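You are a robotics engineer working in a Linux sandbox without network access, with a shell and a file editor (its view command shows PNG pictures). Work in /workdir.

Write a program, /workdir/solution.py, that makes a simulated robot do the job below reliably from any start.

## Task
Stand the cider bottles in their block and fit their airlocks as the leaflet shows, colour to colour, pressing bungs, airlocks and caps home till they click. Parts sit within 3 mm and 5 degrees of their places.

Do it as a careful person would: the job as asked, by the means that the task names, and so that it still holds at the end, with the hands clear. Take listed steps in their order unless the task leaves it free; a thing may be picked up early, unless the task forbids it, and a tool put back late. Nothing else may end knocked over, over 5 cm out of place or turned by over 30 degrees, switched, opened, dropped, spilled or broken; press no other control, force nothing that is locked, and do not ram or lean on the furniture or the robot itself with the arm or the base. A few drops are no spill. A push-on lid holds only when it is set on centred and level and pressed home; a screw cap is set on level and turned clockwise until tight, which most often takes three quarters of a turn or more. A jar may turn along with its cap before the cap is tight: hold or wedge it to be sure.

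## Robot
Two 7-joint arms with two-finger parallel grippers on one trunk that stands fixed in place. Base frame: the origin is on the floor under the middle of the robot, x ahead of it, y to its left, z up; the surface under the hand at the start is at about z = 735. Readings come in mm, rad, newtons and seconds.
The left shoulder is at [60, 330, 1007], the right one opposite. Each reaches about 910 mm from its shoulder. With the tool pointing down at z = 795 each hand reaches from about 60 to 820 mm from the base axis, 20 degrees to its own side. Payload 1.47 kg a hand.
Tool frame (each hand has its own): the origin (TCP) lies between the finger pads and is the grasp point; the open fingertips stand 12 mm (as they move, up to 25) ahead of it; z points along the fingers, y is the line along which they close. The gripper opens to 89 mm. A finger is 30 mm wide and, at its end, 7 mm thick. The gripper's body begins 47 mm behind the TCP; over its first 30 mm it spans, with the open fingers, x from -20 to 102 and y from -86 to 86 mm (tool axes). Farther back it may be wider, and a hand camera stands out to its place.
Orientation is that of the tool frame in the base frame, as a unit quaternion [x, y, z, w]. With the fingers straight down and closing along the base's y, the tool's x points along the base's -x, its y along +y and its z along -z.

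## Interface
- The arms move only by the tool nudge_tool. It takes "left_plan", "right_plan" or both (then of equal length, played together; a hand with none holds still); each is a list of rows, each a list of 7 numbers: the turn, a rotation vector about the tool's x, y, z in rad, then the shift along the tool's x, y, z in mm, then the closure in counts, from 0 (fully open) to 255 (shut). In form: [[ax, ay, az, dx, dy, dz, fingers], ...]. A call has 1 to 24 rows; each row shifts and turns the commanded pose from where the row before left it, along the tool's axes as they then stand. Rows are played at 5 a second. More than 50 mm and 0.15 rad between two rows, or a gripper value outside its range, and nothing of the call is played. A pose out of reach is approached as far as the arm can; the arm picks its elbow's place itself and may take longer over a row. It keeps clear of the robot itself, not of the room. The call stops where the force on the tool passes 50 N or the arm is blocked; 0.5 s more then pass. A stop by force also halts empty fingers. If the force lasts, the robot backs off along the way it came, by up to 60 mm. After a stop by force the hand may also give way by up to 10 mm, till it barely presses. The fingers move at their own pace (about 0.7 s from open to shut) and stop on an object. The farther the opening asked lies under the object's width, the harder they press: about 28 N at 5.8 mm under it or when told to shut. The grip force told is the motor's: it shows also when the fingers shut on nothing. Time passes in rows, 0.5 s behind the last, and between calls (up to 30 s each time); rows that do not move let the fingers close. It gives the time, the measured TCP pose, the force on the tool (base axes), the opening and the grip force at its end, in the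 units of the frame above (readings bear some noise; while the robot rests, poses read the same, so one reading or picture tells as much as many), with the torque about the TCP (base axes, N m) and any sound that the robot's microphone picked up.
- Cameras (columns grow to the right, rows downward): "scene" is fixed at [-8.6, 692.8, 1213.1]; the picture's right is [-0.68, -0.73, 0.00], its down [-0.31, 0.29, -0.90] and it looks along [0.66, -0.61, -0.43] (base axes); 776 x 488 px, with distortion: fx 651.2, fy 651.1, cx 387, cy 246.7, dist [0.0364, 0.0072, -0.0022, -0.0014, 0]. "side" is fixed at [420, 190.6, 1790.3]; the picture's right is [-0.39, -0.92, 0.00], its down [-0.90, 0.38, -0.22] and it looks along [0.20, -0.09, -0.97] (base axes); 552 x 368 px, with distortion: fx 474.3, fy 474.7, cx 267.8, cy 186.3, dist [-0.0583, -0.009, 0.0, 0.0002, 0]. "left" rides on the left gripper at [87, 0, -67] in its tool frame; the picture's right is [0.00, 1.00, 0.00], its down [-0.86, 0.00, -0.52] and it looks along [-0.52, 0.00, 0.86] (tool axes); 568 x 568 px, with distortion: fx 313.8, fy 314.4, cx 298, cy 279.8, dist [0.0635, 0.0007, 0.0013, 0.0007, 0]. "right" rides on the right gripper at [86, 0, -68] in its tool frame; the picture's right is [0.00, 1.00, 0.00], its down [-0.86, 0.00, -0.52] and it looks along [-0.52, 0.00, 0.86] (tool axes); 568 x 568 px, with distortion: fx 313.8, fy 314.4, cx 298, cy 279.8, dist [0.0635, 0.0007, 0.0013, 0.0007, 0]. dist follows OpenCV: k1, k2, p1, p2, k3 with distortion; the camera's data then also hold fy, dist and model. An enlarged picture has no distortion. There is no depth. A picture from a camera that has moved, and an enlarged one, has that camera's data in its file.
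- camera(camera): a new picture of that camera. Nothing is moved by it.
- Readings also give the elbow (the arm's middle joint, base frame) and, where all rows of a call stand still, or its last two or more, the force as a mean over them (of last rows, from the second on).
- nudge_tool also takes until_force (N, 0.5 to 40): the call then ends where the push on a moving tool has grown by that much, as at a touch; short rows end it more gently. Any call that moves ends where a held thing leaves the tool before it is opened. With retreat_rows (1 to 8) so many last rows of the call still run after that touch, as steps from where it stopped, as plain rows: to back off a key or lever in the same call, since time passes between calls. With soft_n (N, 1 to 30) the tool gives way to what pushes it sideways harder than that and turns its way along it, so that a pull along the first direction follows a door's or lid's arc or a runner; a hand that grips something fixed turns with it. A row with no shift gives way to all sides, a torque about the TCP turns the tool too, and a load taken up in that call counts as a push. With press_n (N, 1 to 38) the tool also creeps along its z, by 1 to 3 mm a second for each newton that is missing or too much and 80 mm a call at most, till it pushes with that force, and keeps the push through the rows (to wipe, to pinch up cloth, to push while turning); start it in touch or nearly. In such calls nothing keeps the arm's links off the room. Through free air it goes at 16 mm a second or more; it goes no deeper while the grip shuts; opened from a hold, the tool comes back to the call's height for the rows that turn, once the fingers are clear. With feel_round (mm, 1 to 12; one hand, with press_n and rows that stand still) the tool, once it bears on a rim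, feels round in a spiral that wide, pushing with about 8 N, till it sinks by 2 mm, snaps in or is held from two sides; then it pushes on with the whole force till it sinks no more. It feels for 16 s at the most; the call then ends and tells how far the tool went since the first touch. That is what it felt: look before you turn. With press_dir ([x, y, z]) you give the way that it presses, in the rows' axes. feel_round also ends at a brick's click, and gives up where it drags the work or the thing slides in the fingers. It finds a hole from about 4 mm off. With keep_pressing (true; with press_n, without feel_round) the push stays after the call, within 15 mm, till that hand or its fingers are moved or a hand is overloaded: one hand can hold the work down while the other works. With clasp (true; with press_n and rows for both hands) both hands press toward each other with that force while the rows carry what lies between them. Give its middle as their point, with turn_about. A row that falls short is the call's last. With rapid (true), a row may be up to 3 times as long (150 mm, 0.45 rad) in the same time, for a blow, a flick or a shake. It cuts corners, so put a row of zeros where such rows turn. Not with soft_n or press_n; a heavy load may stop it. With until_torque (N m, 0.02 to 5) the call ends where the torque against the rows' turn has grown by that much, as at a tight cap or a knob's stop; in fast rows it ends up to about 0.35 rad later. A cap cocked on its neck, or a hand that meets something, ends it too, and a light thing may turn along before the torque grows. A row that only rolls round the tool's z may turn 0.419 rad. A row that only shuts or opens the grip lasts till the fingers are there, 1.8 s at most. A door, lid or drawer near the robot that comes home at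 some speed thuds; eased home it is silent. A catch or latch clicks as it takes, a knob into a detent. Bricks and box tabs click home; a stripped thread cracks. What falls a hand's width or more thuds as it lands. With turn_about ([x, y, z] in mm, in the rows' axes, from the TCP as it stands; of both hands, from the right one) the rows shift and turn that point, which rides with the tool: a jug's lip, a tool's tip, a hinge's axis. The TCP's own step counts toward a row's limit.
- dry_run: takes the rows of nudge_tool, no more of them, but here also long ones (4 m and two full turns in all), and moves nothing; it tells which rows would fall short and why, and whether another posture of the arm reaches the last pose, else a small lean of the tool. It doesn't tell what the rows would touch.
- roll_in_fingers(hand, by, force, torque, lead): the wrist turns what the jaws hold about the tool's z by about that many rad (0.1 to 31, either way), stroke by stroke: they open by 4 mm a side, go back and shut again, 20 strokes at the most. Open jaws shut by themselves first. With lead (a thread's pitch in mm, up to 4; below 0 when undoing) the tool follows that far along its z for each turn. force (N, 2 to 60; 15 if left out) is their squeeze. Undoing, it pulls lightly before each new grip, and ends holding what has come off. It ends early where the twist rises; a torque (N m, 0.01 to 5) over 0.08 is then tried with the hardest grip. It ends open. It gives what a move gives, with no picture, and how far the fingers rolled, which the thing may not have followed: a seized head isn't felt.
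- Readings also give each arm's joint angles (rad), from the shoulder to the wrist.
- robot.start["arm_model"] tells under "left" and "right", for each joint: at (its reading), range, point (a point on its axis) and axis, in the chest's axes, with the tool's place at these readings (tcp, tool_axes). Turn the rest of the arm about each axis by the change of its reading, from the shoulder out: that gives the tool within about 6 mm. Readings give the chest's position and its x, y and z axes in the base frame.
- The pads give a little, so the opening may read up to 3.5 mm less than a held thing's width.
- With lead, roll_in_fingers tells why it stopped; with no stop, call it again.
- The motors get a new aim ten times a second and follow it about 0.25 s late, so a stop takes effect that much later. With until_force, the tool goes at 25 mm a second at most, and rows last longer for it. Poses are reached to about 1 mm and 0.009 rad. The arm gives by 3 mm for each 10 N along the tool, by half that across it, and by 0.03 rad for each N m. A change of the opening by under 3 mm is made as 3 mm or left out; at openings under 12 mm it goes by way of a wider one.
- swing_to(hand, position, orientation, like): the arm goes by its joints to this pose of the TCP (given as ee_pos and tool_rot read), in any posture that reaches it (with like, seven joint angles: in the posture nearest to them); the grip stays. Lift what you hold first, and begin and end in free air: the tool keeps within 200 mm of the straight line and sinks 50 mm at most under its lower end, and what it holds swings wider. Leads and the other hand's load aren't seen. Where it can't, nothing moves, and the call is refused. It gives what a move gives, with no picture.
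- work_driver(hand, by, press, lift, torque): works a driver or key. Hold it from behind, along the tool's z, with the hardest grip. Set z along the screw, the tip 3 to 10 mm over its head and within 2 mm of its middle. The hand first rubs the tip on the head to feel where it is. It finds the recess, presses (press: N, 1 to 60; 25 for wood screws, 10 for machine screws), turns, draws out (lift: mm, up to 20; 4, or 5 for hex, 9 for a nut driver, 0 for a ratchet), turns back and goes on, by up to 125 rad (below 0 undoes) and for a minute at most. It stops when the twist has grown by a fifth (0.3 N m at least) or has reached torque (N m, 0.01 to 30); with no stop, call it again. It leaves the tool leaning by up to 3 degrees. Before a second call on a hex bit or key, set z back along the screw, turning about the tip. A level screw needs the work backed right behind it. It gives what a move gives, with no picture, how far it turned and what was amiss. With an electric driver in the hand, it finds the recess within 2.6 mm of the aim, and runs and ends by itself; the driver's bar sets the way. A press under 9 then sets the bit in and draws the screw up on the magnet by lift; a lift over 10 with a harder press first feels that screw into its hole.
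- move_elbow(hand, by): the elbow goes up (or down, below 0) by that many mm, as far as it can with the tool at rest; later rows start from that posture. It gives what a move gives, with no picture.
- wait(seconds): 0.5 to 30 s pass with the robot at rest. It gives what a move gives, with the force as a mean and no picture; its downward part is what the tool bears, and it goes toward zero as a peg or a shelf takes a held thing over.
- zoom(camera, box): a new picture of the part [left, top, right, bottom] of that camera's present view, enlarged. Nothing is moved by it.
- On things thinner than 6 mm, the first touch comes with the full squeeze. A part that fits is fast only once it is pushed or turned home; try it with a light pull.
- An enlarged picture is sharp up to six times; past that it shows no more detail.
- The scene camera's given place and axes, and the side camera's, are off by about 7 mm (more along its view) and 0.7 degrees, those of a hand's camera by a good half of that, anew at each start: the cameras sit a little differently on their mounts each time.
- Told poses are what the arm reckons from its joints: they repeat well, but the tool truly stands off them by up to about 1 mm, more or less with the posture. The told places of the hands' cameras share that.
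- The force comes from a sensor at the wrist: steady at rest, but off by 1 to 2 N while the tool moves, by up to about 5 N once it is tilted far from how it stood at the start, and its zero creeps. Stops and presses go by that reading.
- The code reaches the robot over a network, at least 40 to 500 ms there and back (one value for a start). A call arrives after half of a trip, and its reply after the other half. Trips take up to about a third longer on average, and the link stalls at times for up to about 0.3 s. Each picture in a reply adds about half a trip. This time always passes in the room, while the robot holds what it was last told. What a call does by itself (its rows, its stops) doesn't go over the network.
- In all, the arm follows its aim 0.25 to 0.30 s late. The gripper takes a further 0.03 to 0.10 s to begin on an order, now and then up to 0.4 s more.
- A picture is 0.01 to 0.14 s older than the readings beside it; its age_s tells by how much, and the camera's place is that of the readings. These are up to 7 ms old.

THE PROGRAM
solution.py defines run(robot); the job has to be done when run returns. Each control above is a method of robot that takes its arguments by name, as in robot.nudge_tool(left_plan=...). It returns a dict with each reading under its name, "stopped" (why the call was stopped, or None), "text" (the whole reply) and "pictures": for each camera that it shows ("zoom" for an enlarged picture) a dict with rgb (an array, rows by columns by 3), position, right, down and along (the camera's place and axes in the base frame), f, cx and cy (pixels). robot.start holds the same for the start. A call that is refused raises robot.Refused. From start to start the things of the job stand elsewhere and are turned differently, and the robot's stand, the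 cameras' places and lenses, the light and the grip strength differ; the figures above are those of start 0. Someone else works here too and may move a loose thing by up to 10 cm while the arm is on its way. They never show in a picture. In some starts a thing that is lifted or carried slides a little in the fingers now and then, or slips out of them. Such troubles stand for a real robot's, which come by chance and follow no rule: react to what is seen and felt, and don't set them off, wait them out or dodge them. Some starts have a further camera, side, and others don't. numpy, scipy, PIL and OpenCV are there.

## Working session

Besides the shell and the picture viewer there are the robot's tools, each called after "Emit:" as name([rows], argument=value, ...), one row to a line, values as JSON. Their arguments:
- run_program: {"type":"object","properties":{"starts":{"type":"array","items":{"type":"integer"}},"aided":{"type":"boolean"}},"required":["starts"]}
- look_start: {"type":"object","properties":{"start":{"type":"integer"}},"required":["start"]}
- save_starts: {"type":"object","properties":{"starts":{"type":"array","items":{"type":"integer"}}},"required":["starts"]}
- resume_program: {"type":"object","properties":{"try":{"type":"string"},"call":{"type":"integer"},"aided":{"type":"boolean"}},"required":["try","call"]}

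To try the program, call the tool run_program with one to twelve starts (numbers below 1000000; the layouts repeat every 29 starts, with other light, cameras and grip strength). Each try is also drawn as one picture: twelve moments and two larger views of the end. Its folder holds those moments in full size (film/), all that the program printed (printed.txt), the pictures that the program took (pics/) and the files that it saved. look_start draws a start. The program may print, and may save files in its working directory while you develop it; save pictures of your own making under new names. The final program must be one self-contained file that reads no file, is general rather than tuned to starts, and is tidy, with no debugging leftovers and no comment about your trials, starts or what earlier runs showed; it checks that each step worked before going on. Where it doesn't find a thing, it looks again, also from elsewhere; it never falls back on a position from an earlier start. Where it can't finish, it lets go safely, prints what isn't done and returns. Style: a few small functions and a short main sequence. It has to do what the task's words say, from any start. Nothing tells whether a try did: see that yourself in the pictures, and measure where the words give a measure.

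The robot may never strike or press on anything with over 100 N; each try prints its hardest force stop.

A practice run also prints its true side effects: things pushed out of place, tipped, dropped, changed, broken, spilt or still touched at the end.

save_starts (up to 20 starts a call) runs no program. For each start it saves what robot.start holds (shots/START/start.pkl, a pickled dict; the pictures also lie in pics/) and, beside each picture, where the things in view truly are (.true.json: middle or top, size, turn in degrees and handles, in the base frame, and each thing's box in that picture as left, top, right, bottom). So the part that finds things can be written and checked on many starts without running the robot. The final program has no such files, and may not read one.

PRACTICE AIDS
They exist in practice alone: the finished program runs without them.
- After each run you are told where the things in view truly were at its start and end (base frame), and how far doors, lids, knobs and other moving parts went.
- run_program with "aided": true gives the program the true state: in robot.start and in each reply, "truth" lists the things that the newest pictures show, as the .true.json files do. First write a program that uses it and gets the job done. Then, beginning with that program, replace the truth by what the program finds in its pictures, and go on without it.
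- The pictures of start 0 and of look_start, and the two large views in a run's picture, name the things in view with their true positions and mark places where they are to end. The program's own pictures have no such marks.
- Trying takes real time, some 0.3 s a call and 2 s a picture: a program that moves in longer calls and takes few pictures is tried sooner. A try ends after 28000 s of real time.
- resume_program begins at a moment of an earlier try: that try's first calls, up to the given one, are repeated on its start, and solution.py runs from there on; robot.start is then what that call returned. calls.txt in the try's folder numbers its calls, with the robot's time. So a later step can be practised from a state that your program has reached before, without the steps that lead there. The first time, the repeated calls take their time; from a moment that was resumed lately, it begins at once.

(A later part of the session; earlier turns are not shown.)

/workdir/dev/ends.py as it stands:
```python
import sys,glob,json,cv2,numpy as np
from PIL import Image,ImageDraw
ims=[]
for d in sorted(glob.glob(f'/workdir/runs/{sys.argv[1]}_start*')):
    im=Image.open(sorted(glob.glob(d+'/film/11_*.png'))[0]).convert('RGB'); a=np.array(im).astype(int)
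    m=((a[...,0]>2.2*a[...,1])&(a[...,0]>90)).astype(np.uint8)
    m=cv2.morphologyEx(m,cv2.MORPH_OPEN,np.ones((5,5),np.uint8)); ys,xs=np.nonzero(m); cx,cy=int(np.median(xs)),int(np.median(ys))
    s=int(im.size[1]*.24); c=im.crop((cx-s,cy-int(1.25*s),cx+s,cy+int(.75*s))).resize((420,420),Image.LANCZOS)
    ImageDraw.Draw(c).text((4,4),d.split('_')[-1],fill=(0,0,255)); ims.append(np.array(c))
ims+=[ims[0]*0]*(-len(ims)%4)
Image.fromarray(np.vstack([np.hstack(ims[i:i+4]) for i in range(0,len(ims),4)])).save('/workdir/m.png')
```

View /workdir/m.png

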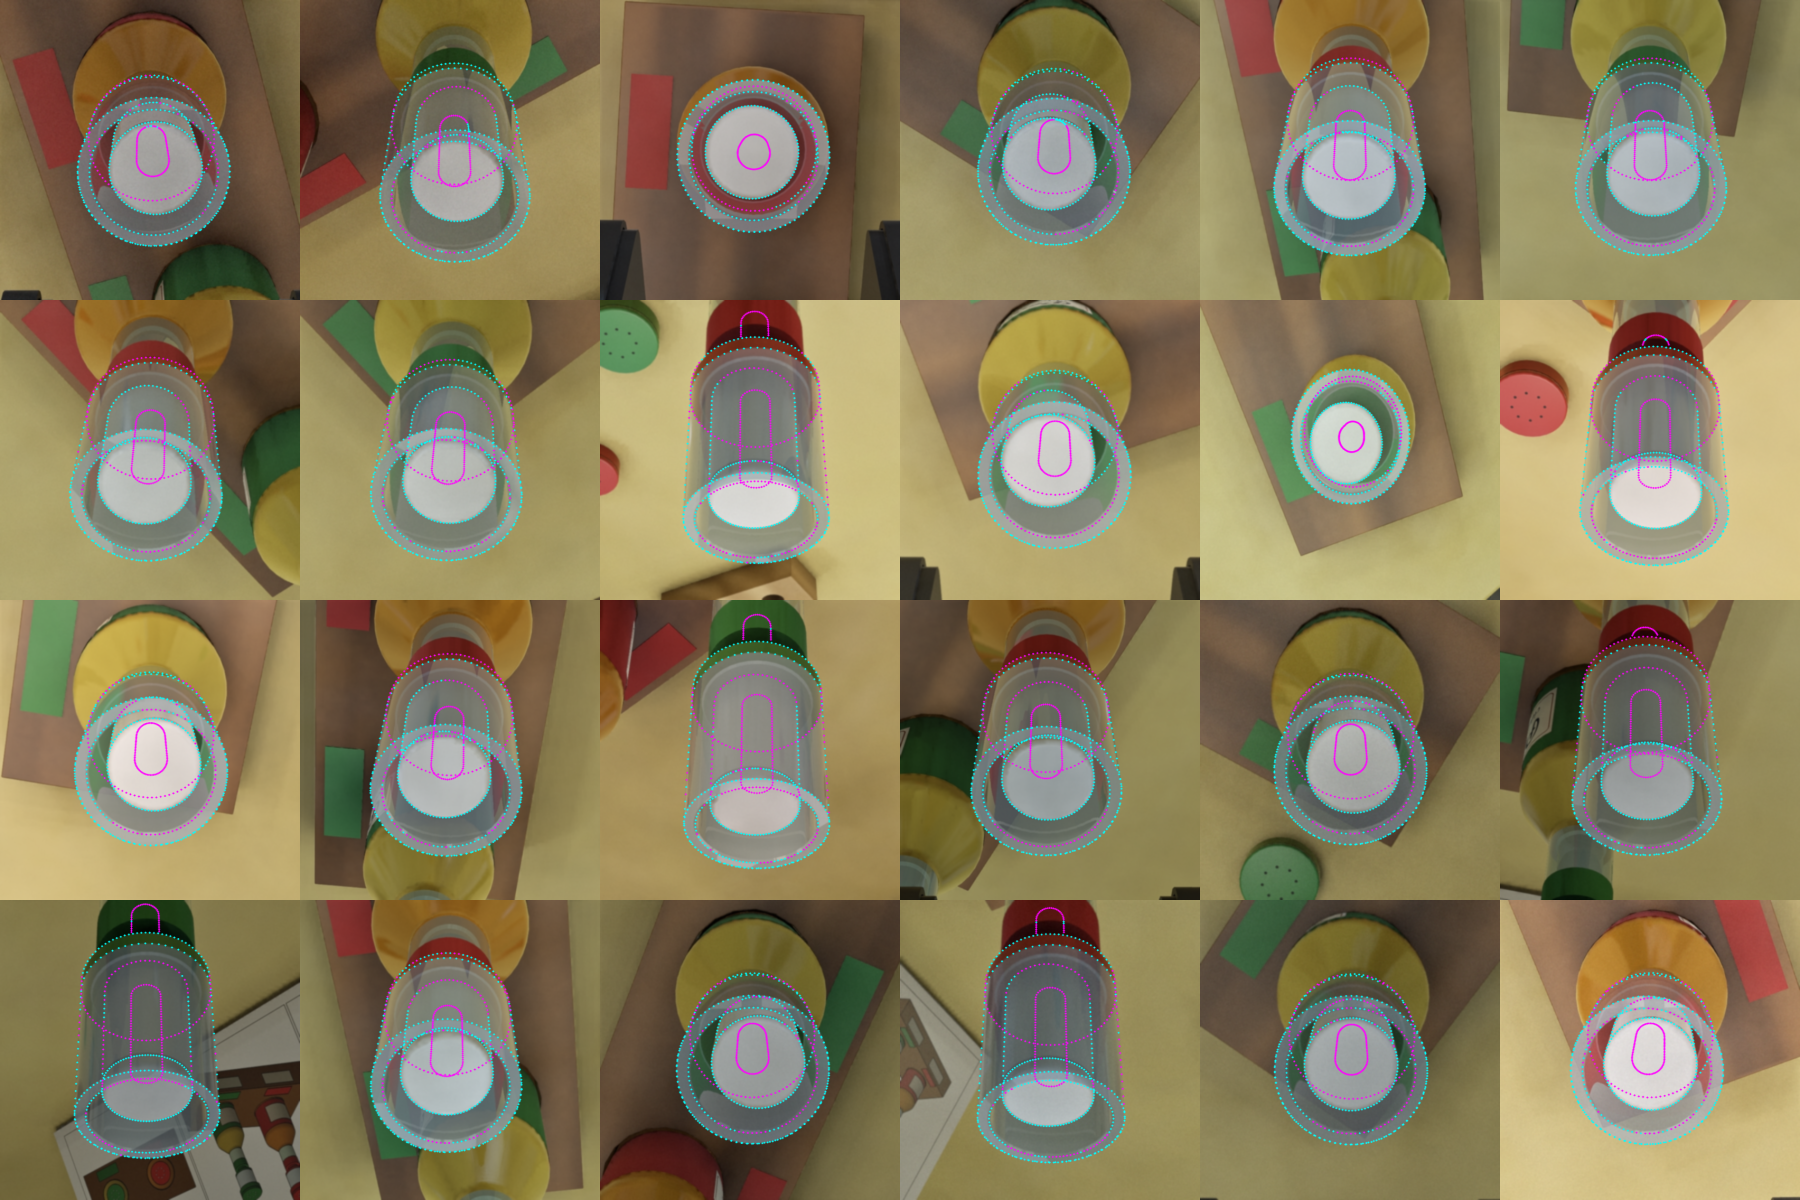

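```bash
cd /workdir; python3 dev/ends.py 045; cp m.png ends045.png; sed -n 520,1150p solution.py
```

```text
def lowered(thing, pose, height):
    return shifted(pose, (height - apply(pose, thing.points)[:, 2].min()) * UP)


def guesses(thing, views, known):
    """Poses in which the thing would rest at a patch of its material."""
    material = thing.colour or thing.shape[0][0]
    mark = np.vstack([points for made_of, points in thing.shape if made_of == material])
    mark = np.array([0, 0, 26 if thing.kind == 'airlock' else mark[:, 2].mean()])
    for clue in clues(views, material):
        for tilt in RESTS[thing.kind]:
            turns = circle(24)[:12] if thing.kind == 'holder' else circle(12 if tilt % 180 else 1)
            for turn in turns:
                pose = frame(clue, (0, 0, turn)) @ frame(turn=(0, np.radians(tilt), 0)) @ frame(-mark)
                rested = lowered(thing, pose, TABLE)
                yield rested if pose[2, 3] < rested[2, 3] + 12 else lowered(thing, pose, support_height(clue, known))


def block_guesses(views):
    for red, green in itertools.product(clues(views, 'red'), clues(views, 'green')):
        if abs(norm(green - red) - 112) < 12 and abs(red[2] + green[2] - 2 * TABLE - 92) < 24:
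            yield frame((*(red + green)[:2] / 2, TABLE), (0, 0, heading(green - red))) @ frame((0, 40.5, 0))


def table_play(thing, rise=0):
    """How far a resting thing may be shifted and turned from where it is thought to be."""
    turn = 0.06 if thing.kind in BOXES else 0 if abs(thing.pose[2, 2]) > 0.99 else 0.2
    tilt = turn if thing.kind == 'bung' else 0
    return 5, 5, rise + 10 * tilt, tilt, tilt, turn


def settled(thing, views):
    """The thing's pose fitted to the views: as it rests, or freely where that matches clearly better."""
    views = [view for view in views if view.holds(view.project(thing.middle))]
    if not views:
        return thing.pose
    pose, share = refine(thing, views, table_play(thing))
    if thing.kind not in BOXES + CUPS:
        loose, loose_share = refine(thing.at(pose), views, (3, 3, 4, 0.1, 0.1, 0.1), (6, 3, 1.5))
        heights, rest_heights = apply(loose, thing.points)[:, 2], apply(pose, thing.points)[:, 2]
        if np.abs(heights - rest_heights).max() > 3.5 and heights.min() > TABLE - 2 and loose_share > share + 0.06:
            return loose
    return pose


def find(kind, colour, views, known):
    """The thing of this kind that the views show best, apart from the known ones, or None."""
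    wanted = Thing(kind, colour)
    poses = block_guesses(views) if kind == 'block' else guesses(wanted, views, known)
    rated = [(agreement(thing, views), thing) for thing in map(wanted.at, poses)
             if all(other.distance(thing.middle) > 0 for other in known)]
    fitted = [thing.at(settled(thing, views))
              for merit, thing in sorted(rated, key=first, reverse=True)[:4] if merit > 0]
    merit, best = max(((agreement(thing, views), thing) for thing in fitted), key=first, default=(0, None))
    return best if merit > 0.3 else None


def find_leaflet(views):
    """The leaflet, by the front edge of the large patch of table that it hides in every view."""
    grid = np.dstack([*np.meshgrid(np.arange(680, 1080, 4.0), np.arange(-520, 760, 4.0)), np.full((320, 100), TABLE)])
    labels = np.array([view.labels_at(view.project(grid)) for view in views])
    hidden = (labels != TABLE_TOP).all(0) & (labels == PALE).any(0)
    hidden = cv2.morphologyEx(hidden.astype(np.uint8), cv2.MORPH_CLOSE, np.ones((3, 3), np.uint8))
    hidden = cv2.morphologyEx(hidden, cv2.MORPH_OPEN, np.ones((3, 3), np.uint8))
    outlines = cv2.findContours(hidden, cv2.RETR_EXTERNAL, cv2.CHAIN_APPROX_SIMPLE)[0]
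    if not outlines:
        return None
    hull = cv2.approxPolyDP(cv2.convexHull(max(outlines, key=cv2.contourArea)), 2.5, True)[:, 0]
    corners = grid[hull[:, 1], hull[:, 0]]
    sides = np.roll(corners, -1, 0) - corners
    front = np.argmin(sides[:, 1])
    if sides[front, 1] > -200:
        return None
    return Thing('leaflet', '', frame(corners[front] + sides[front] / 2, (0, 0, heading(sides[front]))))


# ---------------------------------------------------------------- the arms

LINK = 62


def hand_balls(width):
    """Balls (x, y, z, radius) in the tool frame that fill the hand at this opening."""
    tip, side = fingertip(width), width / 2
    half = [(x, side + 3.2, tip - back, 3.2) for x in np.linspace(-13, 13, 5) for back in (3.2, 12, 22, 32)]
    half += [(x, side + 7.5, tip - back, 6) for x in (-3, 3) for back in (16, 26)]
    half += [(x, side + out, tip - back, 10) for x in (-6, 6) for out, back in ((10, 46), (24, 60))]
    half += [(0, 0.35 * width + 46, -0.3 * width - 39, 14), (0, 22, -77, 31), (0, 15, -110, 39)]
    middle = [(91, 0, -77, 21), (63, 0, -98, 15), (-40, 0, -90, 24), (0, 0, -150, 43), (0, 0, -200, 52),
              (0, 0, -247, 58)]
    return np.vstack([half, np.array(half) * [1, -1, 1, 1], middle])


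def carried(poses, balls):
    """The balls as each of these poses places them."""
    centres = balls[:, :3] @ np.swapaxes(poses[..., :3, :3], -1, -2) + poses[..., None, :3, 3]
    return np.concatenate([centres, np.broadcast_to(balls[:, 3:], (*centres.shape[:-1], 1))], -1)


def tool_pose(position, azimuth, tilt):
    """The fingers point down but for a tilt toward the azimuth; the camera is on that side."""
    return frame(position, (0, 0, azimuth)) @ frame(turn=(0, -tilt, 0)) @ frame(turn=(np.pi, 0, 0))


class Chain:
    """An arm's kinematics, for many postures at once."""

    def __init__(self, model, chest, side):
        self.side = side
        self.at = np.array(model['at'])
        self.limits = np.array(model['range']).T + [[0.12], [-0.12]]
        self.limits[0, 3] = 0.6
        self.points, self.axes = apply(chest, model['point']), unit(np.array(model['axis'])) @ chest[:3, :3].T
        self.tool = chest @ framed(model['tcp'], model['tool_axes'])

    def forward(self, joints):
        """The tool's poses, and the joints' points and axes."""
        poses, points, axes = np.tile(np.eye(4), (len(joints), 1, 1)), [], []
        for point, axis, angles in zip(self.points, self.axes, (joints - self.at).T):
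            points.append(poses[:, :3, :3] @ point + poses[:, :3, 3])
            axes.append(poses[:, :3, :3] @ axis)
            poses[:, :3, :3] = poses[:, :3, :3] @ Rotation.from_rotvec(np.outer(angles, axis)).as_matrix()
            poses[:, :3, 3] = points[-1] - poses[:, :3, :3] @ point
        return poses @ self.tool, np.stack(points, 1), np.stack(axes, 1)

    def approach(self, targets, joints, rounds=12):
        """Postures near these that reach the targets, and whether each does."""
        for _ in range(rounds):
            poses, points, axes = self.forward(joints)
            turns = Rotation.from_matrix(targets[:, :3, :3] @ np.swapaxes(poses[:, :3, :3], 1, 2))
            errors = np.hstack([(targets - poses)[:, :3, 3] / 300, turns.as_rotvec()])
            slopes = np.concatenate([np.cross(axes, poses[:, None, :3, 3] - points) / 300, axes], 2)
            damping = 1e-3 + 0.3 * np.sum(errors ** 2, 1)
            square = np.swapaxes(slopes, 1, 2) @ slopes + damping[:, None, None] * np.eye(6)
            steps = (slopes @ np.linalg.solve(square, errors[..., None]))[..., 0]
            joints = joints + steps / np.maximum(1, np.abs(steps).max(1, keepdims=True) / 0.5)
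            joints = np.clip(joints, *self.limits)
        return joints, norm(errors, axis=1) < 2e-3

    def solve(self, targets):
        """Postures with the elbow up that reach the targets, and whether each does."""
        wrists = targets[:, :3, 3] - 247 * targets[:, :3, 2] - self.points[0]
        joints = np.tile([0, 0.1, 0, 1.9, 0, 1.1, 0], (len(targets), 1))
        joints[:, 0] = -self.side * np.arctan2(wrists[:, 1], wrists[:, 0])
        poses, _, axes = self.forward(joints)
        twists = np.sum(np.cross(poses[:, :3, 1], targets[:, :3, 1]) * axes[:, 6], 1)
        joints[:, 6] = np.arctan2(twists, np.sum(poses[:, :3, 1] * targets[:, :3, 1], 1))
        return self.approach(targets, joints, 22)

    def within_reach(self, targets):
        """The targets, drawn in level toward the shoulder where the wrist would be too far out."""
        wrists = targets[:, :3, 3] - 247 * targets[:, :3, 2] - self.points[0]
        allowed = np.sqrt(np.maximum(615 ** 2 - wrists[:, 2] ** 2, 300 ** 2))
        excess = np.maximum(np.hypot(*wrists[:, :2].T) - allowed, 0)
        targets = targets.copy()
        targets[:, :2, 3] -= unit(wrists[:, :2]) * excess[:, None]
        return targets

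    def strain(self, joints):
        """A cost that grows as a posture nears its limits or a stretched elbow."""
        spare = np.minimum(joints - self.limits[0], self.limits[1] - joints)
        return np.sum(np.maximum(0, 1 - spare / 0.4) ** 2, 1) + 0.15 * np.sum(joints[:, [2, 4]] ** 2, 1)

    def link_balls(self, joints):
        _, points, _ = self.forward(joints)
        centres = [points[:, a] + share * (points[:, b] - points[:, a])
                   for a, b, shares in ((1, 3, (0.4, 0.7)), (3, 4, (0, 0.25, 0.5, 0.75, 1))) for share in shares]
        return np.dstack([np.stack(centres, 1), np.full((len(joints), len(centres)), LINK)])


class Arm:
    """One arm: its readings, the pose last asked of it, what it holds and its plain moves."""

    def __init__(self, robot, name, readings):
        self.robot, self.name, self.readings = robot, name, readings
        self.side = 1 if name == 'left' else -1
        chest = framed(readings['chest position'], readings['chest axes'])
        self.chain = Chain(readings['arm_model'][name], chest, self.side)
        self.aim, self.closure, self.trail = self.pose, 0, [self.joints]
        self.load, self.grasp, self.other = None, None, None
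        self.camera, self.shunned = Camera(self), []

    def read(self, key):
        return np.array(self.readings[f'{self.name}_{key}'], float)

    @property
    def pose(self):
        return frame(self.read('ee_pos'), Rotation.from_quat(self.read('tool_rot')).as_rotvec())

    @property
    def joints(self):
        return self.read('joint angles')

    @property
    def width(self):
        return float(self.read('gripper_width'))

    @property
    def load_pose(self):
        return self.pose @ inv(self.grasp)

    def call(self, control, **arguments):
        try:
            reply = control(**arguments)
        except self.robot.Refused as refusal:
            raise Trouble(f'the {self.name} arm refused: {refusal}') from None
        self.readings.update(reply)
        return reply

    def swing(self, pose, joints):
        """Goes to the pose by the joints or, where that is refused, along the same curve by the tool."""
        try:
            reply = self.call(self.robot.swing_to, hand=self.name, position=pose[:3, 3].tolist(), like=joints.tolist(),
                              orientation=Rotation.from_matrix(pose[:3, :3]).as_quat().tolist())
            arrived = not reply['stopped']
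        except Trouble:
            curve = self.chain.forward(np.linspace(self.joints, joints, 4)[1:-1])[0]
            arrived = all(self.slide(stop) for stop in (*curve, pose))
        self.aim = pose if arrived else self.pose
        if not arrived:
            raise Trouble(f'the {self.name} arm was stopped on its way')

    def play(self, rows, **options):
        plan = [[*map(float, row), self.closure] for row in rows]
        return self.call(self.robot.nudge_tool, **{f'{self.name}_plan': plan}, **options)

    def slide(self, target, step=15, **options):
        """Goes straight to the target; tells whether it got there."""
        change = inv(self.aim) @ target
        turn, shift = turn_of(change), change[:3, 3]
        count = min(int(max(norm(shift) / step, norm(turn) / 0.08)) + 1, 24)
        rows = [[*turn / count, *shift / count @ frame(turn=turn * row / count)[:3, :3]] for row in range(count)]
        stopped = self.play(rows, **options)['stopped']
        arrived = not stopped and norm((self.pose - target)[:3, 3]) < 4
        self.aim = target if arrived else self.pose
        return arrived

    def open_to(self, width):
        self.closure = int(np.clip(round((88.8 - width) / 0.351), 0, 255))
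        self.play([np.zeros(6)])

    def balls(self, joints, poses=None):
        """Balls that cover the arm, the hand and its load in each of these postures."""
        poses = self.chain.forward(joints)[0] if poses is None else poses
        balls = [carried(poses, hand_balls(self.width)), self.chain.link_balls(joints)]
        if self.load:
            balls.append(carried(poses @ inv(self.grasp), self.load.balls()))
        return np.concatenate(balls, 1)


# ---------------------------------------------------------------- clearances and routes

WALL, COLUMNS = -600, 140


def gap(things, balls):
    """The least distance from each set of balls to the things, as far as they are near."""
    gaps, centres = np.full(balls.shape[:-1], 70.0), np.moveaxis(balls[..., :3], -1, 0).copy()
    for thing in things:
        corners = apply(thing.pose, thing.points)
        near = np.all([np.maximum(values - high, low - values) < balls[..., 3] + 70
                       for values, low, high in zip(centres, corners.min(0), corners.max(0))], 0)
        gaps[near] = np.minimum(gaps[near], thing.distance(balls[near, :3]) - balls[near, 3])
    return gaps.min(-1)


def table_gap(balls):
    return (balls[..., 2] - balls[..., 3]).min(-1) - TABLE


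def room_gap(balls, other):
    """The least distance from each set of balls to the side wall, the arms' columns and the other arm."""
    balls = balls[:, balls[0, :, 3] > 15]
    others = other.balls(other.joints[None])[0]
    others = others[others[:, 3] > 15]
    apart = norm(balls[..., None, :3] - others[:, :3], axis=-1) - others[:, 3] - 15
    behind = np.where(balls[..., 3] < LINK, balls[..., 0] - COLUMNS, 999)
    return (np.min([apart.min(-1), balls[..., 1] - WALL, behind], 0) - balls[..., 3]).min(-1)


def subdivided(stops, step):
    """The postures with more between them, so that no joint turns by more than a step."""
    legs = [np.linspace(a, b, int(np.abs(b - a).max() / step) + 2)[1:]
            for a, b in zip(stops, stops[1:]) if np.abs(b - a).max() > 0.01]
    return np.vstack([stops[:1], *legs] if legs else stops[[0, -1]])


def route_cost(arm, stops, things):
    path = subdivided(stops, 0.05)
    poses = arm.chain.forward(path)[0]
    balls = arm.balls(path, poses)
    clear = np.min([gap(things, balls), table_gap(balls), room_gap(balls, arm.other) + 15], 0)
    from_ends = norm(poses[:, None, :3, 3] - poses[[0, -1], :3, 3], axis=2)
    needed = np.min(clear[[0, -1]] - 3 + 0.15 * from_ends, 1)
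    if np.any(clear < np.minimum(needed, 12)):
        return np.inf
    cost = 0.05 * len(path) + 0.2 * len(subdivided(stops, 1.2)) + 0.1 * np.max(np.minimum(needed, 45) - clear)
    if arm.load and arm.load.kind == 'bottle':
        lean = np.arccos(np.clip(poses[:, 2, :3] @ arm.grasp[2, :3], -1, 1))
        cost += 20 * max(lean.max() - 0.1, 0)
< truncated lines 301-336 >
...nds[1]])
    for inner in itertools.product(*exits):
        yield over(inner)


def travel(arm, target, things, near=None):
    """Brings the tool to the target by a clear route, in a posture like near."""
    (goal,), (reached,) = (arm.chain.solve(target[None]) if near is None else
                           arm.chain.approach(target[None], near[None]))
    things = [thing for thing in things if thing is not arm.load]
    for ways in routes(arm, np.array([arm.joints, goal]), things) if reached else ():
        cost, stops = min(((route_cost(arm, stops, things), stops) for stops in ways), key=first)
        if cost < np.inf:
            arm.trail = stops = subdivided(stops, 1.2)[1:]
            for stop, pose in zip(stops, [*arm.chain.forward(stops)[0][:-1], target]):
                arm.swing(pose, stop)
            return
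    raise Trouble(f'the {arm.name} arm has no clear way')


def park(arm, things):
    home = tool_pose((300, 430 * arm.side, 1170), 0, 0)
    if norm((arm.aim - home)[:3, 3]) > 5:
        travel(arm, home, things)


# ---------------------------------------------------------------- grasps

# How a part is pinched: its width there, how far behind the fingertips, at what height on it and how far from the
# pads' middle. The usual value comes first.
Pinch = namedtuple('Pinch', 'width insets heights offsets')
PINCH = {'bottle': Pinch(27, (7,), (138,), (0,)),
         'bung': Pinch(28, (5,), (23, 21), (0, -11, 11)),
         'airlock': Pinch(35, (5.5, 1.5), (55,), (0,)),
         'float': Pinch(22, (4,), (29, 31, 17), (0, -11, 11)),
         'cap': Pinch(42, (4.6,), (7.2, 4), (0, -11, 11))}
SLACKS = (10, 7, 4)
# The tilts at which a part may be put down, each with the tilt to which it then sinks.
PUT_TILTS = {'bottle': {0: 0}, 'bung': {0: 0, 90: 90, 105: 90, 180: 180}, 'airlock': {90: 90, 180: 180},
             'float': {0: 0, 90: 90, 180: 180}, 'cap': {0: 0, 90: 90, 180: 180}}
BACK = frame((0, 0, -60))
LIFT = 55 * UP
SPINS = circle(24)
SPIN = SPINS[1]


def grasps_of(kind):
    """Tool poses in a part's frame, tilted about the closing line, and their costs.

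    A part whose ends look alike is only taken so that the camera sees one of them on the way.
    Seen end-on, a part's tilt in the hand is hard to tell. A bottle hides its hole from a camera that is low.
    """
    width, insets, heights, offsets = PINCH[kind]
    tilts = [tilt for tilt in wrap(circle(24)) if kind not in CUPS or abs(np.cos(tilt - 0.54)) > 0.42]
    grasps, costs = [], []
    for inset, height, tilt, offset in itertools.product(insets, heights, tilts, offsets):
        grasps.append(tool_pose(height * UP, 0, tilt) @ frame((offset, 0, inset - fingertip(width))))
        flaws = [height != heights[0], offset != 0, abs(np.cos(tilt - 0.8)) > 0.94, kind == 'bottle' and tilt < -0.9]
        costs.append(insets[0] - inset + np.dot(flaws, (0.5, 0.5, 0.5, 2.5)))
    return np.array(grasps), np.array(costs)


def spins_of(pose):
    """Turns about the part's axis to try: all round, or, where it lies, near a level closing line."""
    if abs(pose[2, 2]) > 0.7:
        return np.array([yawed(angle) for angle in SPINS])
    level = heading(pose[2, :2])
    return np.array([yawed(level + half + roll) for half in (0, np.pi) for roll in np.linspace(-0.7, 0.7, 15)])


def opening_at(tool, part, things):
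    """As wide an opening for the part as there is room for at this tool pose."""
    for width in PINCH[part.kind].width + np.array(SLACKS):
        balls = carried(tool, hand_balls(width))
        if table_gap(balls) > 1 and gap([thing for thing in things if thing is not part], balls) > 0.5:
            break
    return width


def reach_costs(arm, kind, tools, things, supports):
    """How awkward each tool pose at a part is, with the ways back and up (infinite if barred); the postures."""
    costs, postures = np.full(len(tools), np.inf), np.zeros((len(tools), 7))
    shut, hand, wide = (hand_balls(PINCH[kind].width + slack) for slack in (0, min(SLACKS), max(SLACKS)))
    hand[hand[:, 3] > 8, 3] += 4
    free = np.flatnonzero(tools[:, 2, 2] < 0.55)
    free = free[table_gap(carried(tools[free], np.vstack([shut, hand]))) > 0.8]
    free = free[gap(supports, carried(tools[free], shut)) > 0.8]
    clear = gap(things, carried(tools[free], hand))
    free, clear = free[clear > -1], clear[clear > -1]
    if len(free):
        postures[free], reached = arm.chain.solve(tools[free])
        free, clear = free[reached], clear[reached]
    if len(free):
        here, joints = tools[free], postures[free]
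        cost = 2 * (1 + here[:, 2, 2]) + arm.chain.strain(joints) + (table_gap(carried(here, wide)) < 1)
        for there in (here @ BACK, shifted(here, LIFT)):
            nearby, reached = arm.chain.approach(there, joints, 6)
            reached &= room_gap(arm.balls(nearby, there), arm.other) > 10
            clear = np.min([clear] + [gap(things, carried(poses, hand)) for poses in (there, (here + there) / 2)], 0)
            cost += np.where(reached, np.sum((nearby - joints) ** 2, 1) + arm.chain.strain(nearby) / 2, np.inf)
        for failed in arm.shunned:
            change = inv(failed) @ here
            cost += 2 * ((norm(change[:, :3, 3], axis=1) < 30) & (norm(turn_of(change), axis=1) < 0.5))
        costs[free] = np.where(clear > -1, cost + 10 / np.maximum(clear + 2, 1), np.inf)
    return costs, postures


@dataclass
class Move:
    """An arm's grasp, tool pose and posture at a part; spot is where to put the part if not at its goal."""
    cost: float
    arm: Arm = None
    grasp: np.ndarray = None
    tool: np.ndarray = None
    joints: np.ndarray = None
    spot: np.ndarray = None


def cheapest(moves):
    return min(moves, key=lambda move: move.cost, default=Move(np.inf))


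class Reaches:
    """An arm's tool poses at a part in this pose, for each grasp and each spin, with their costs and postures."""

    def __init__(self, arm, part, pose, things, supports=(), grasps=None):
        self.arm, self.part = arm, part
        self.grasps, extra = grasps_of(part.kind) if grasps is None else (grasps, np.zeros(len(grasps)))
        self.tools = pose @ spins_of(pose) @ self.grasps[:, None]
        things = [thing for thing in things if thing is not part and thing not in supports]
        costs, postures = reach_costs(arm, part.kind, self.tools.reshape(-1, 4, 4), things, supports)
        self.costs = costs.reshape(self.tools.shape[:2]) + extra[:, None]
        self.postures = postures.reshape(*self.costs.shape, 7)

    def best(self, extra=0):
        costs = self.costs + extra
        index = np.unravel_index(np.argmin(costs), costs.shape)
        return Move(costs[index], self.arm, self.grasps[index[0]], self.tools[index], self.postures[index])

    def best_toward(self, goal, things, supports=()):
        """The best move that also serves for setting the part at the goal."""
        usable = np.isfinite(self.costs).any(1)
        extra = np.full(self.costs.shape, np.inf)
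        if usable.any():
            places = Reaches(self.arm, self.part, goal, things, supports, self.grasps[usable])
            extra[usable] = places.costs.min(1, keepdims=True)
        return self.best(extra)

    def best_for_turn(self, spins):
        """The best move from which the arm can turn the part on through so many spins."""
        costs, postures = (np.array([np.roll(values, -np.sign(spins) * stage, 1) for stage in range(abs(spins) + 1)])
                           for values in (self.costs, self.postures))
        smooth = norm(np.diff(postures, axis=0), axis=-1).max(0) < 0.8
        return self.best(np.where(smooth, costs[1:].max(0), np.inf))


def direct_move(arms, part, start, goal, things, supports=()):
    """The best way for one arm to take the part at start and, if there is a goal, to set it there."""
    picks = [Reaches(arm, part, start, things) for arm in arms]
    return cheapest(reach.best() if goal is None else reach.best_toward(goal, things, supports) for reach in picks)


def free_spots(part, things):
    """Places on the table between the arms, the roomiest first."""
    spots = np.array([(x, y, TABLE + 20) for x in range(380, 641, 20) for y in range(-300, 301, 20)], float)
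    room = np.min([thing.distance(spots) - (25 if thing.kind in ('bottle', 'block') else 0)
                   for thing in things if thing is not part], 0)
    merit = np.minimum(room, 85) - 0.1 * np.hypot(spots[:, 0] - 470, spots[:, 1])
    for _ in range(4):
        spot = spots[np.argmax(merit)]
        merit[norm(spots - spot, axis=1) < 110] = -np.inf
        yield np.array([*spot[:2], TABLE])


def put_poses(part, spot):
    """Poses in which the part may be put down at the spot."""
    return [lowered(part, frame(spot, (0, 0, angle)) @ frame(turn=(0, np.radians(tilt), 0))
                    @ frame(-part.height / 2 * UP), TABLE)
            for tilt in PUT_TILTS[part.kind] for angle in circle(4 if tilt % 180 else 1)]


def at_rest(part, pose):
    """The pose in which the part ends when it is let go on the table in this one."""
    tilts, tilt = PUT_TILTS[part.kind], np.degrees(angle_between(pose[:3, 2], UP))
    fall = np.radians(tilt - tilts[min(tilts, key=lambda put: abs(put - tilt))])
    pivot = min(apply(pose, part.points), key=lambda point: point[2])
    return lowered(part, frame(pivot, fall * unit(np.cross(pose[:3, 2], UP) + 1e-9)) @ frame(-pivot) @ pose, TABLE)


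def relay_move(arms, part, goal, things, supports=(), coming=()):
    """The best way to put the part down where it can be taken to the goal from, also with the coming things."""
    best, later = Move(np.inf), [*things, *coming]
    picks = [Reaches(arm, part, part.pose, things) for arm in arms]
    for spot in free_spots(part, later):
        for pose in put_poses(part, spot):
            move = cheapest(reach.best_toward(pose, things) for reach in picks)
            move.spot = pose
            if move.cost + 0.5 < best.cost:
                move.cost += direct_move(arms, part, at_rest(part, pose), goal, later, supports).cost
                best = cheapest([best, move])
        if best.cost < 8:
            break
    return best


def plan_move(arms, part, goal, things, supports):
    """The next move of the part: straight to its goal or, if that is awkward, to a better spot."""
    move = direct_move(arms, part, part.pose, goal, things, supports)
    if move.cost > (3 if part.kind != 'airlock' and part.pose[2, 2] > 0.9 else 5):
        move = cheapest([move, relay_move(arms, part, goal, things, supports)])
    if move.cost == np.inf:
        move = relay_move(arms, part, None, things)
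    if move.cost == np.inf:
        raise Trouble(f'no hand can get at the {part}')
    return move


def plan_turn(arms, part, angle, things):
    """The best move for turning a standing part where it is, and the stages of the angle that it allows."""
    reaches, way = [Reaches(arm, part, part.pose, things) for arm in arms], 1 if angle > 0 else -1
    stages = np.append(np.arange(way * SPIN, angle, way * SPIN), angle)
    moves = [cheapest(reach.best_for_turn(way * (index + 1)) for reach in reaches) for index in range(len(stages))]
    last = np.argmin([move.cost - 0.5 * index for index, move in enumerate(moves)])
    if moves[last].cost == np.inf:
        raise Trouble(f'no hand can turn the {part}')
    return moves[last], stages[:last + 1]


# ---------------------------------------------------------------- the hands' cameras

class Camera:
    """A hand's camera: its place on the tool, its colours and how it sits askew on its mount."""

    def __init__(self, arm):
        self.arm, self.tint, self.correction, self.fingers = arm, None, np.eye(4), []
        self.lens = View(arm.readings['pictures'][arm.name], (0, 0), np.eye(4))
        self.mount = inv(arm.pose) @ self.lens.told

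    def shoot(self, point=None, radius=0):
        """A whole view, or an enlarged one of this much round the point."""
        robot, name = self.arm.robot, self.arm.name
        if point is None:
            picture = self.arm.call(robot.camera, camera=name)['pictures'][name]
        else:
            self.lens.pose = self.arm.pose @ self.mount @ self.correction
            half = np.clip(radius / self.lens.scale(point), 48, self.lens.size.min() / 2 - 2)
            middle = np.clip(self.lens.project(point), half, self.lens.size - 1 - half)
            window = [int(edge) for edge in (*(middle - half), *(middle + half))]
            picture = self.arm.call(robot.zoom, camera=name, box=window)['pictures']['zoom']
        self.tint = self.tint or table_tint(picture['rgb'])
        return View(picture, self.tint, self.correction)

    def look(self, point=None, radius=0):
        """Such a view with the hand's own pixels hidden."""
        view = self.shoot(point, radius)
        view.hide(hand_shape(self.arm.width), self.arm.pose, 3)
        return view

    def see_fingers(self):
        """Finds the camera's true place on the tool from the open and the shut fingers."""
        for width, radius in ((89, 62), (0, 30)):
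            self.arm.open_to(width)
            view = self.shoot(apply(self.arm.pose, (0, 0, 12)), radius)
            self.mount = inv(self.arm.pose) @ view.told
            self.fingers.append((view, finger_shape(self.arm.width), self.arm.pose))
        self.calibrate([], np.eye(4), (12, 5, 2, 1))

    def calibrate(self, sights, pose, reaches=(6, 3, 1.5, 1)):
        """Fits the correction to the fingers and to these sights of one thing that rests at about this pose."""
        everything = [(view, shape) for view, shape, _ in self.fingers] + sights

        def place(offsets):
            resting = pose @ frame(offsets[6:9], (0, 0, offsets[9]))
            poses = [tool for _, _, tool in self.fingers] + [resting] * len(sights)
            change = inv(frame(offsets[:3], offsets[3:6]))
            return [view.pose @ change @ inv(view.pose) @ seen for (view, _), seen in zip(everything, poses)]

        offsets, _ = align(everything, place, (4, 4, 4, 0.007, 0.007, 0.007, 3, 3, 0.7, 0.02), reaches)
        self.correction = self.correction @ frame(offsets[:3], offsets[3:6])
        for view, _ in everything:
            view.pose = view.told @ self.correction


# Places of the left tool, with azimuth and tilt in degrees; the right one's are mirrored.
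LOOKOUTS = ((480, 360, 1110, 0, 31), (600, 330, 1080, -50, 10), (620, 100, 1080, 0, 10), (420, 60, 1110, 0, 38))
MORE_LOOKOUTS = ((380, 200, 1060, 0, 15), (600, 420, 1060, 40, 30), (700, 240, 1090, -20, 30), (660, 0, 1080, -60, 25))


def tour(arm, lookouts, things):
    """The arm's views from the lookouts that it can reach; the first tour also calibrates its camera."""
    camera, views = arm.camera, []
    fresh = not camera.fingers
    park(arm.other, things)
    for x, y, z, azimuth, tilt in lookouts:
        try:
            travel(arm, tool_pose((x, y * arm.side, z), *np.radians([azimuth * arm.side, tilt])), things)
```

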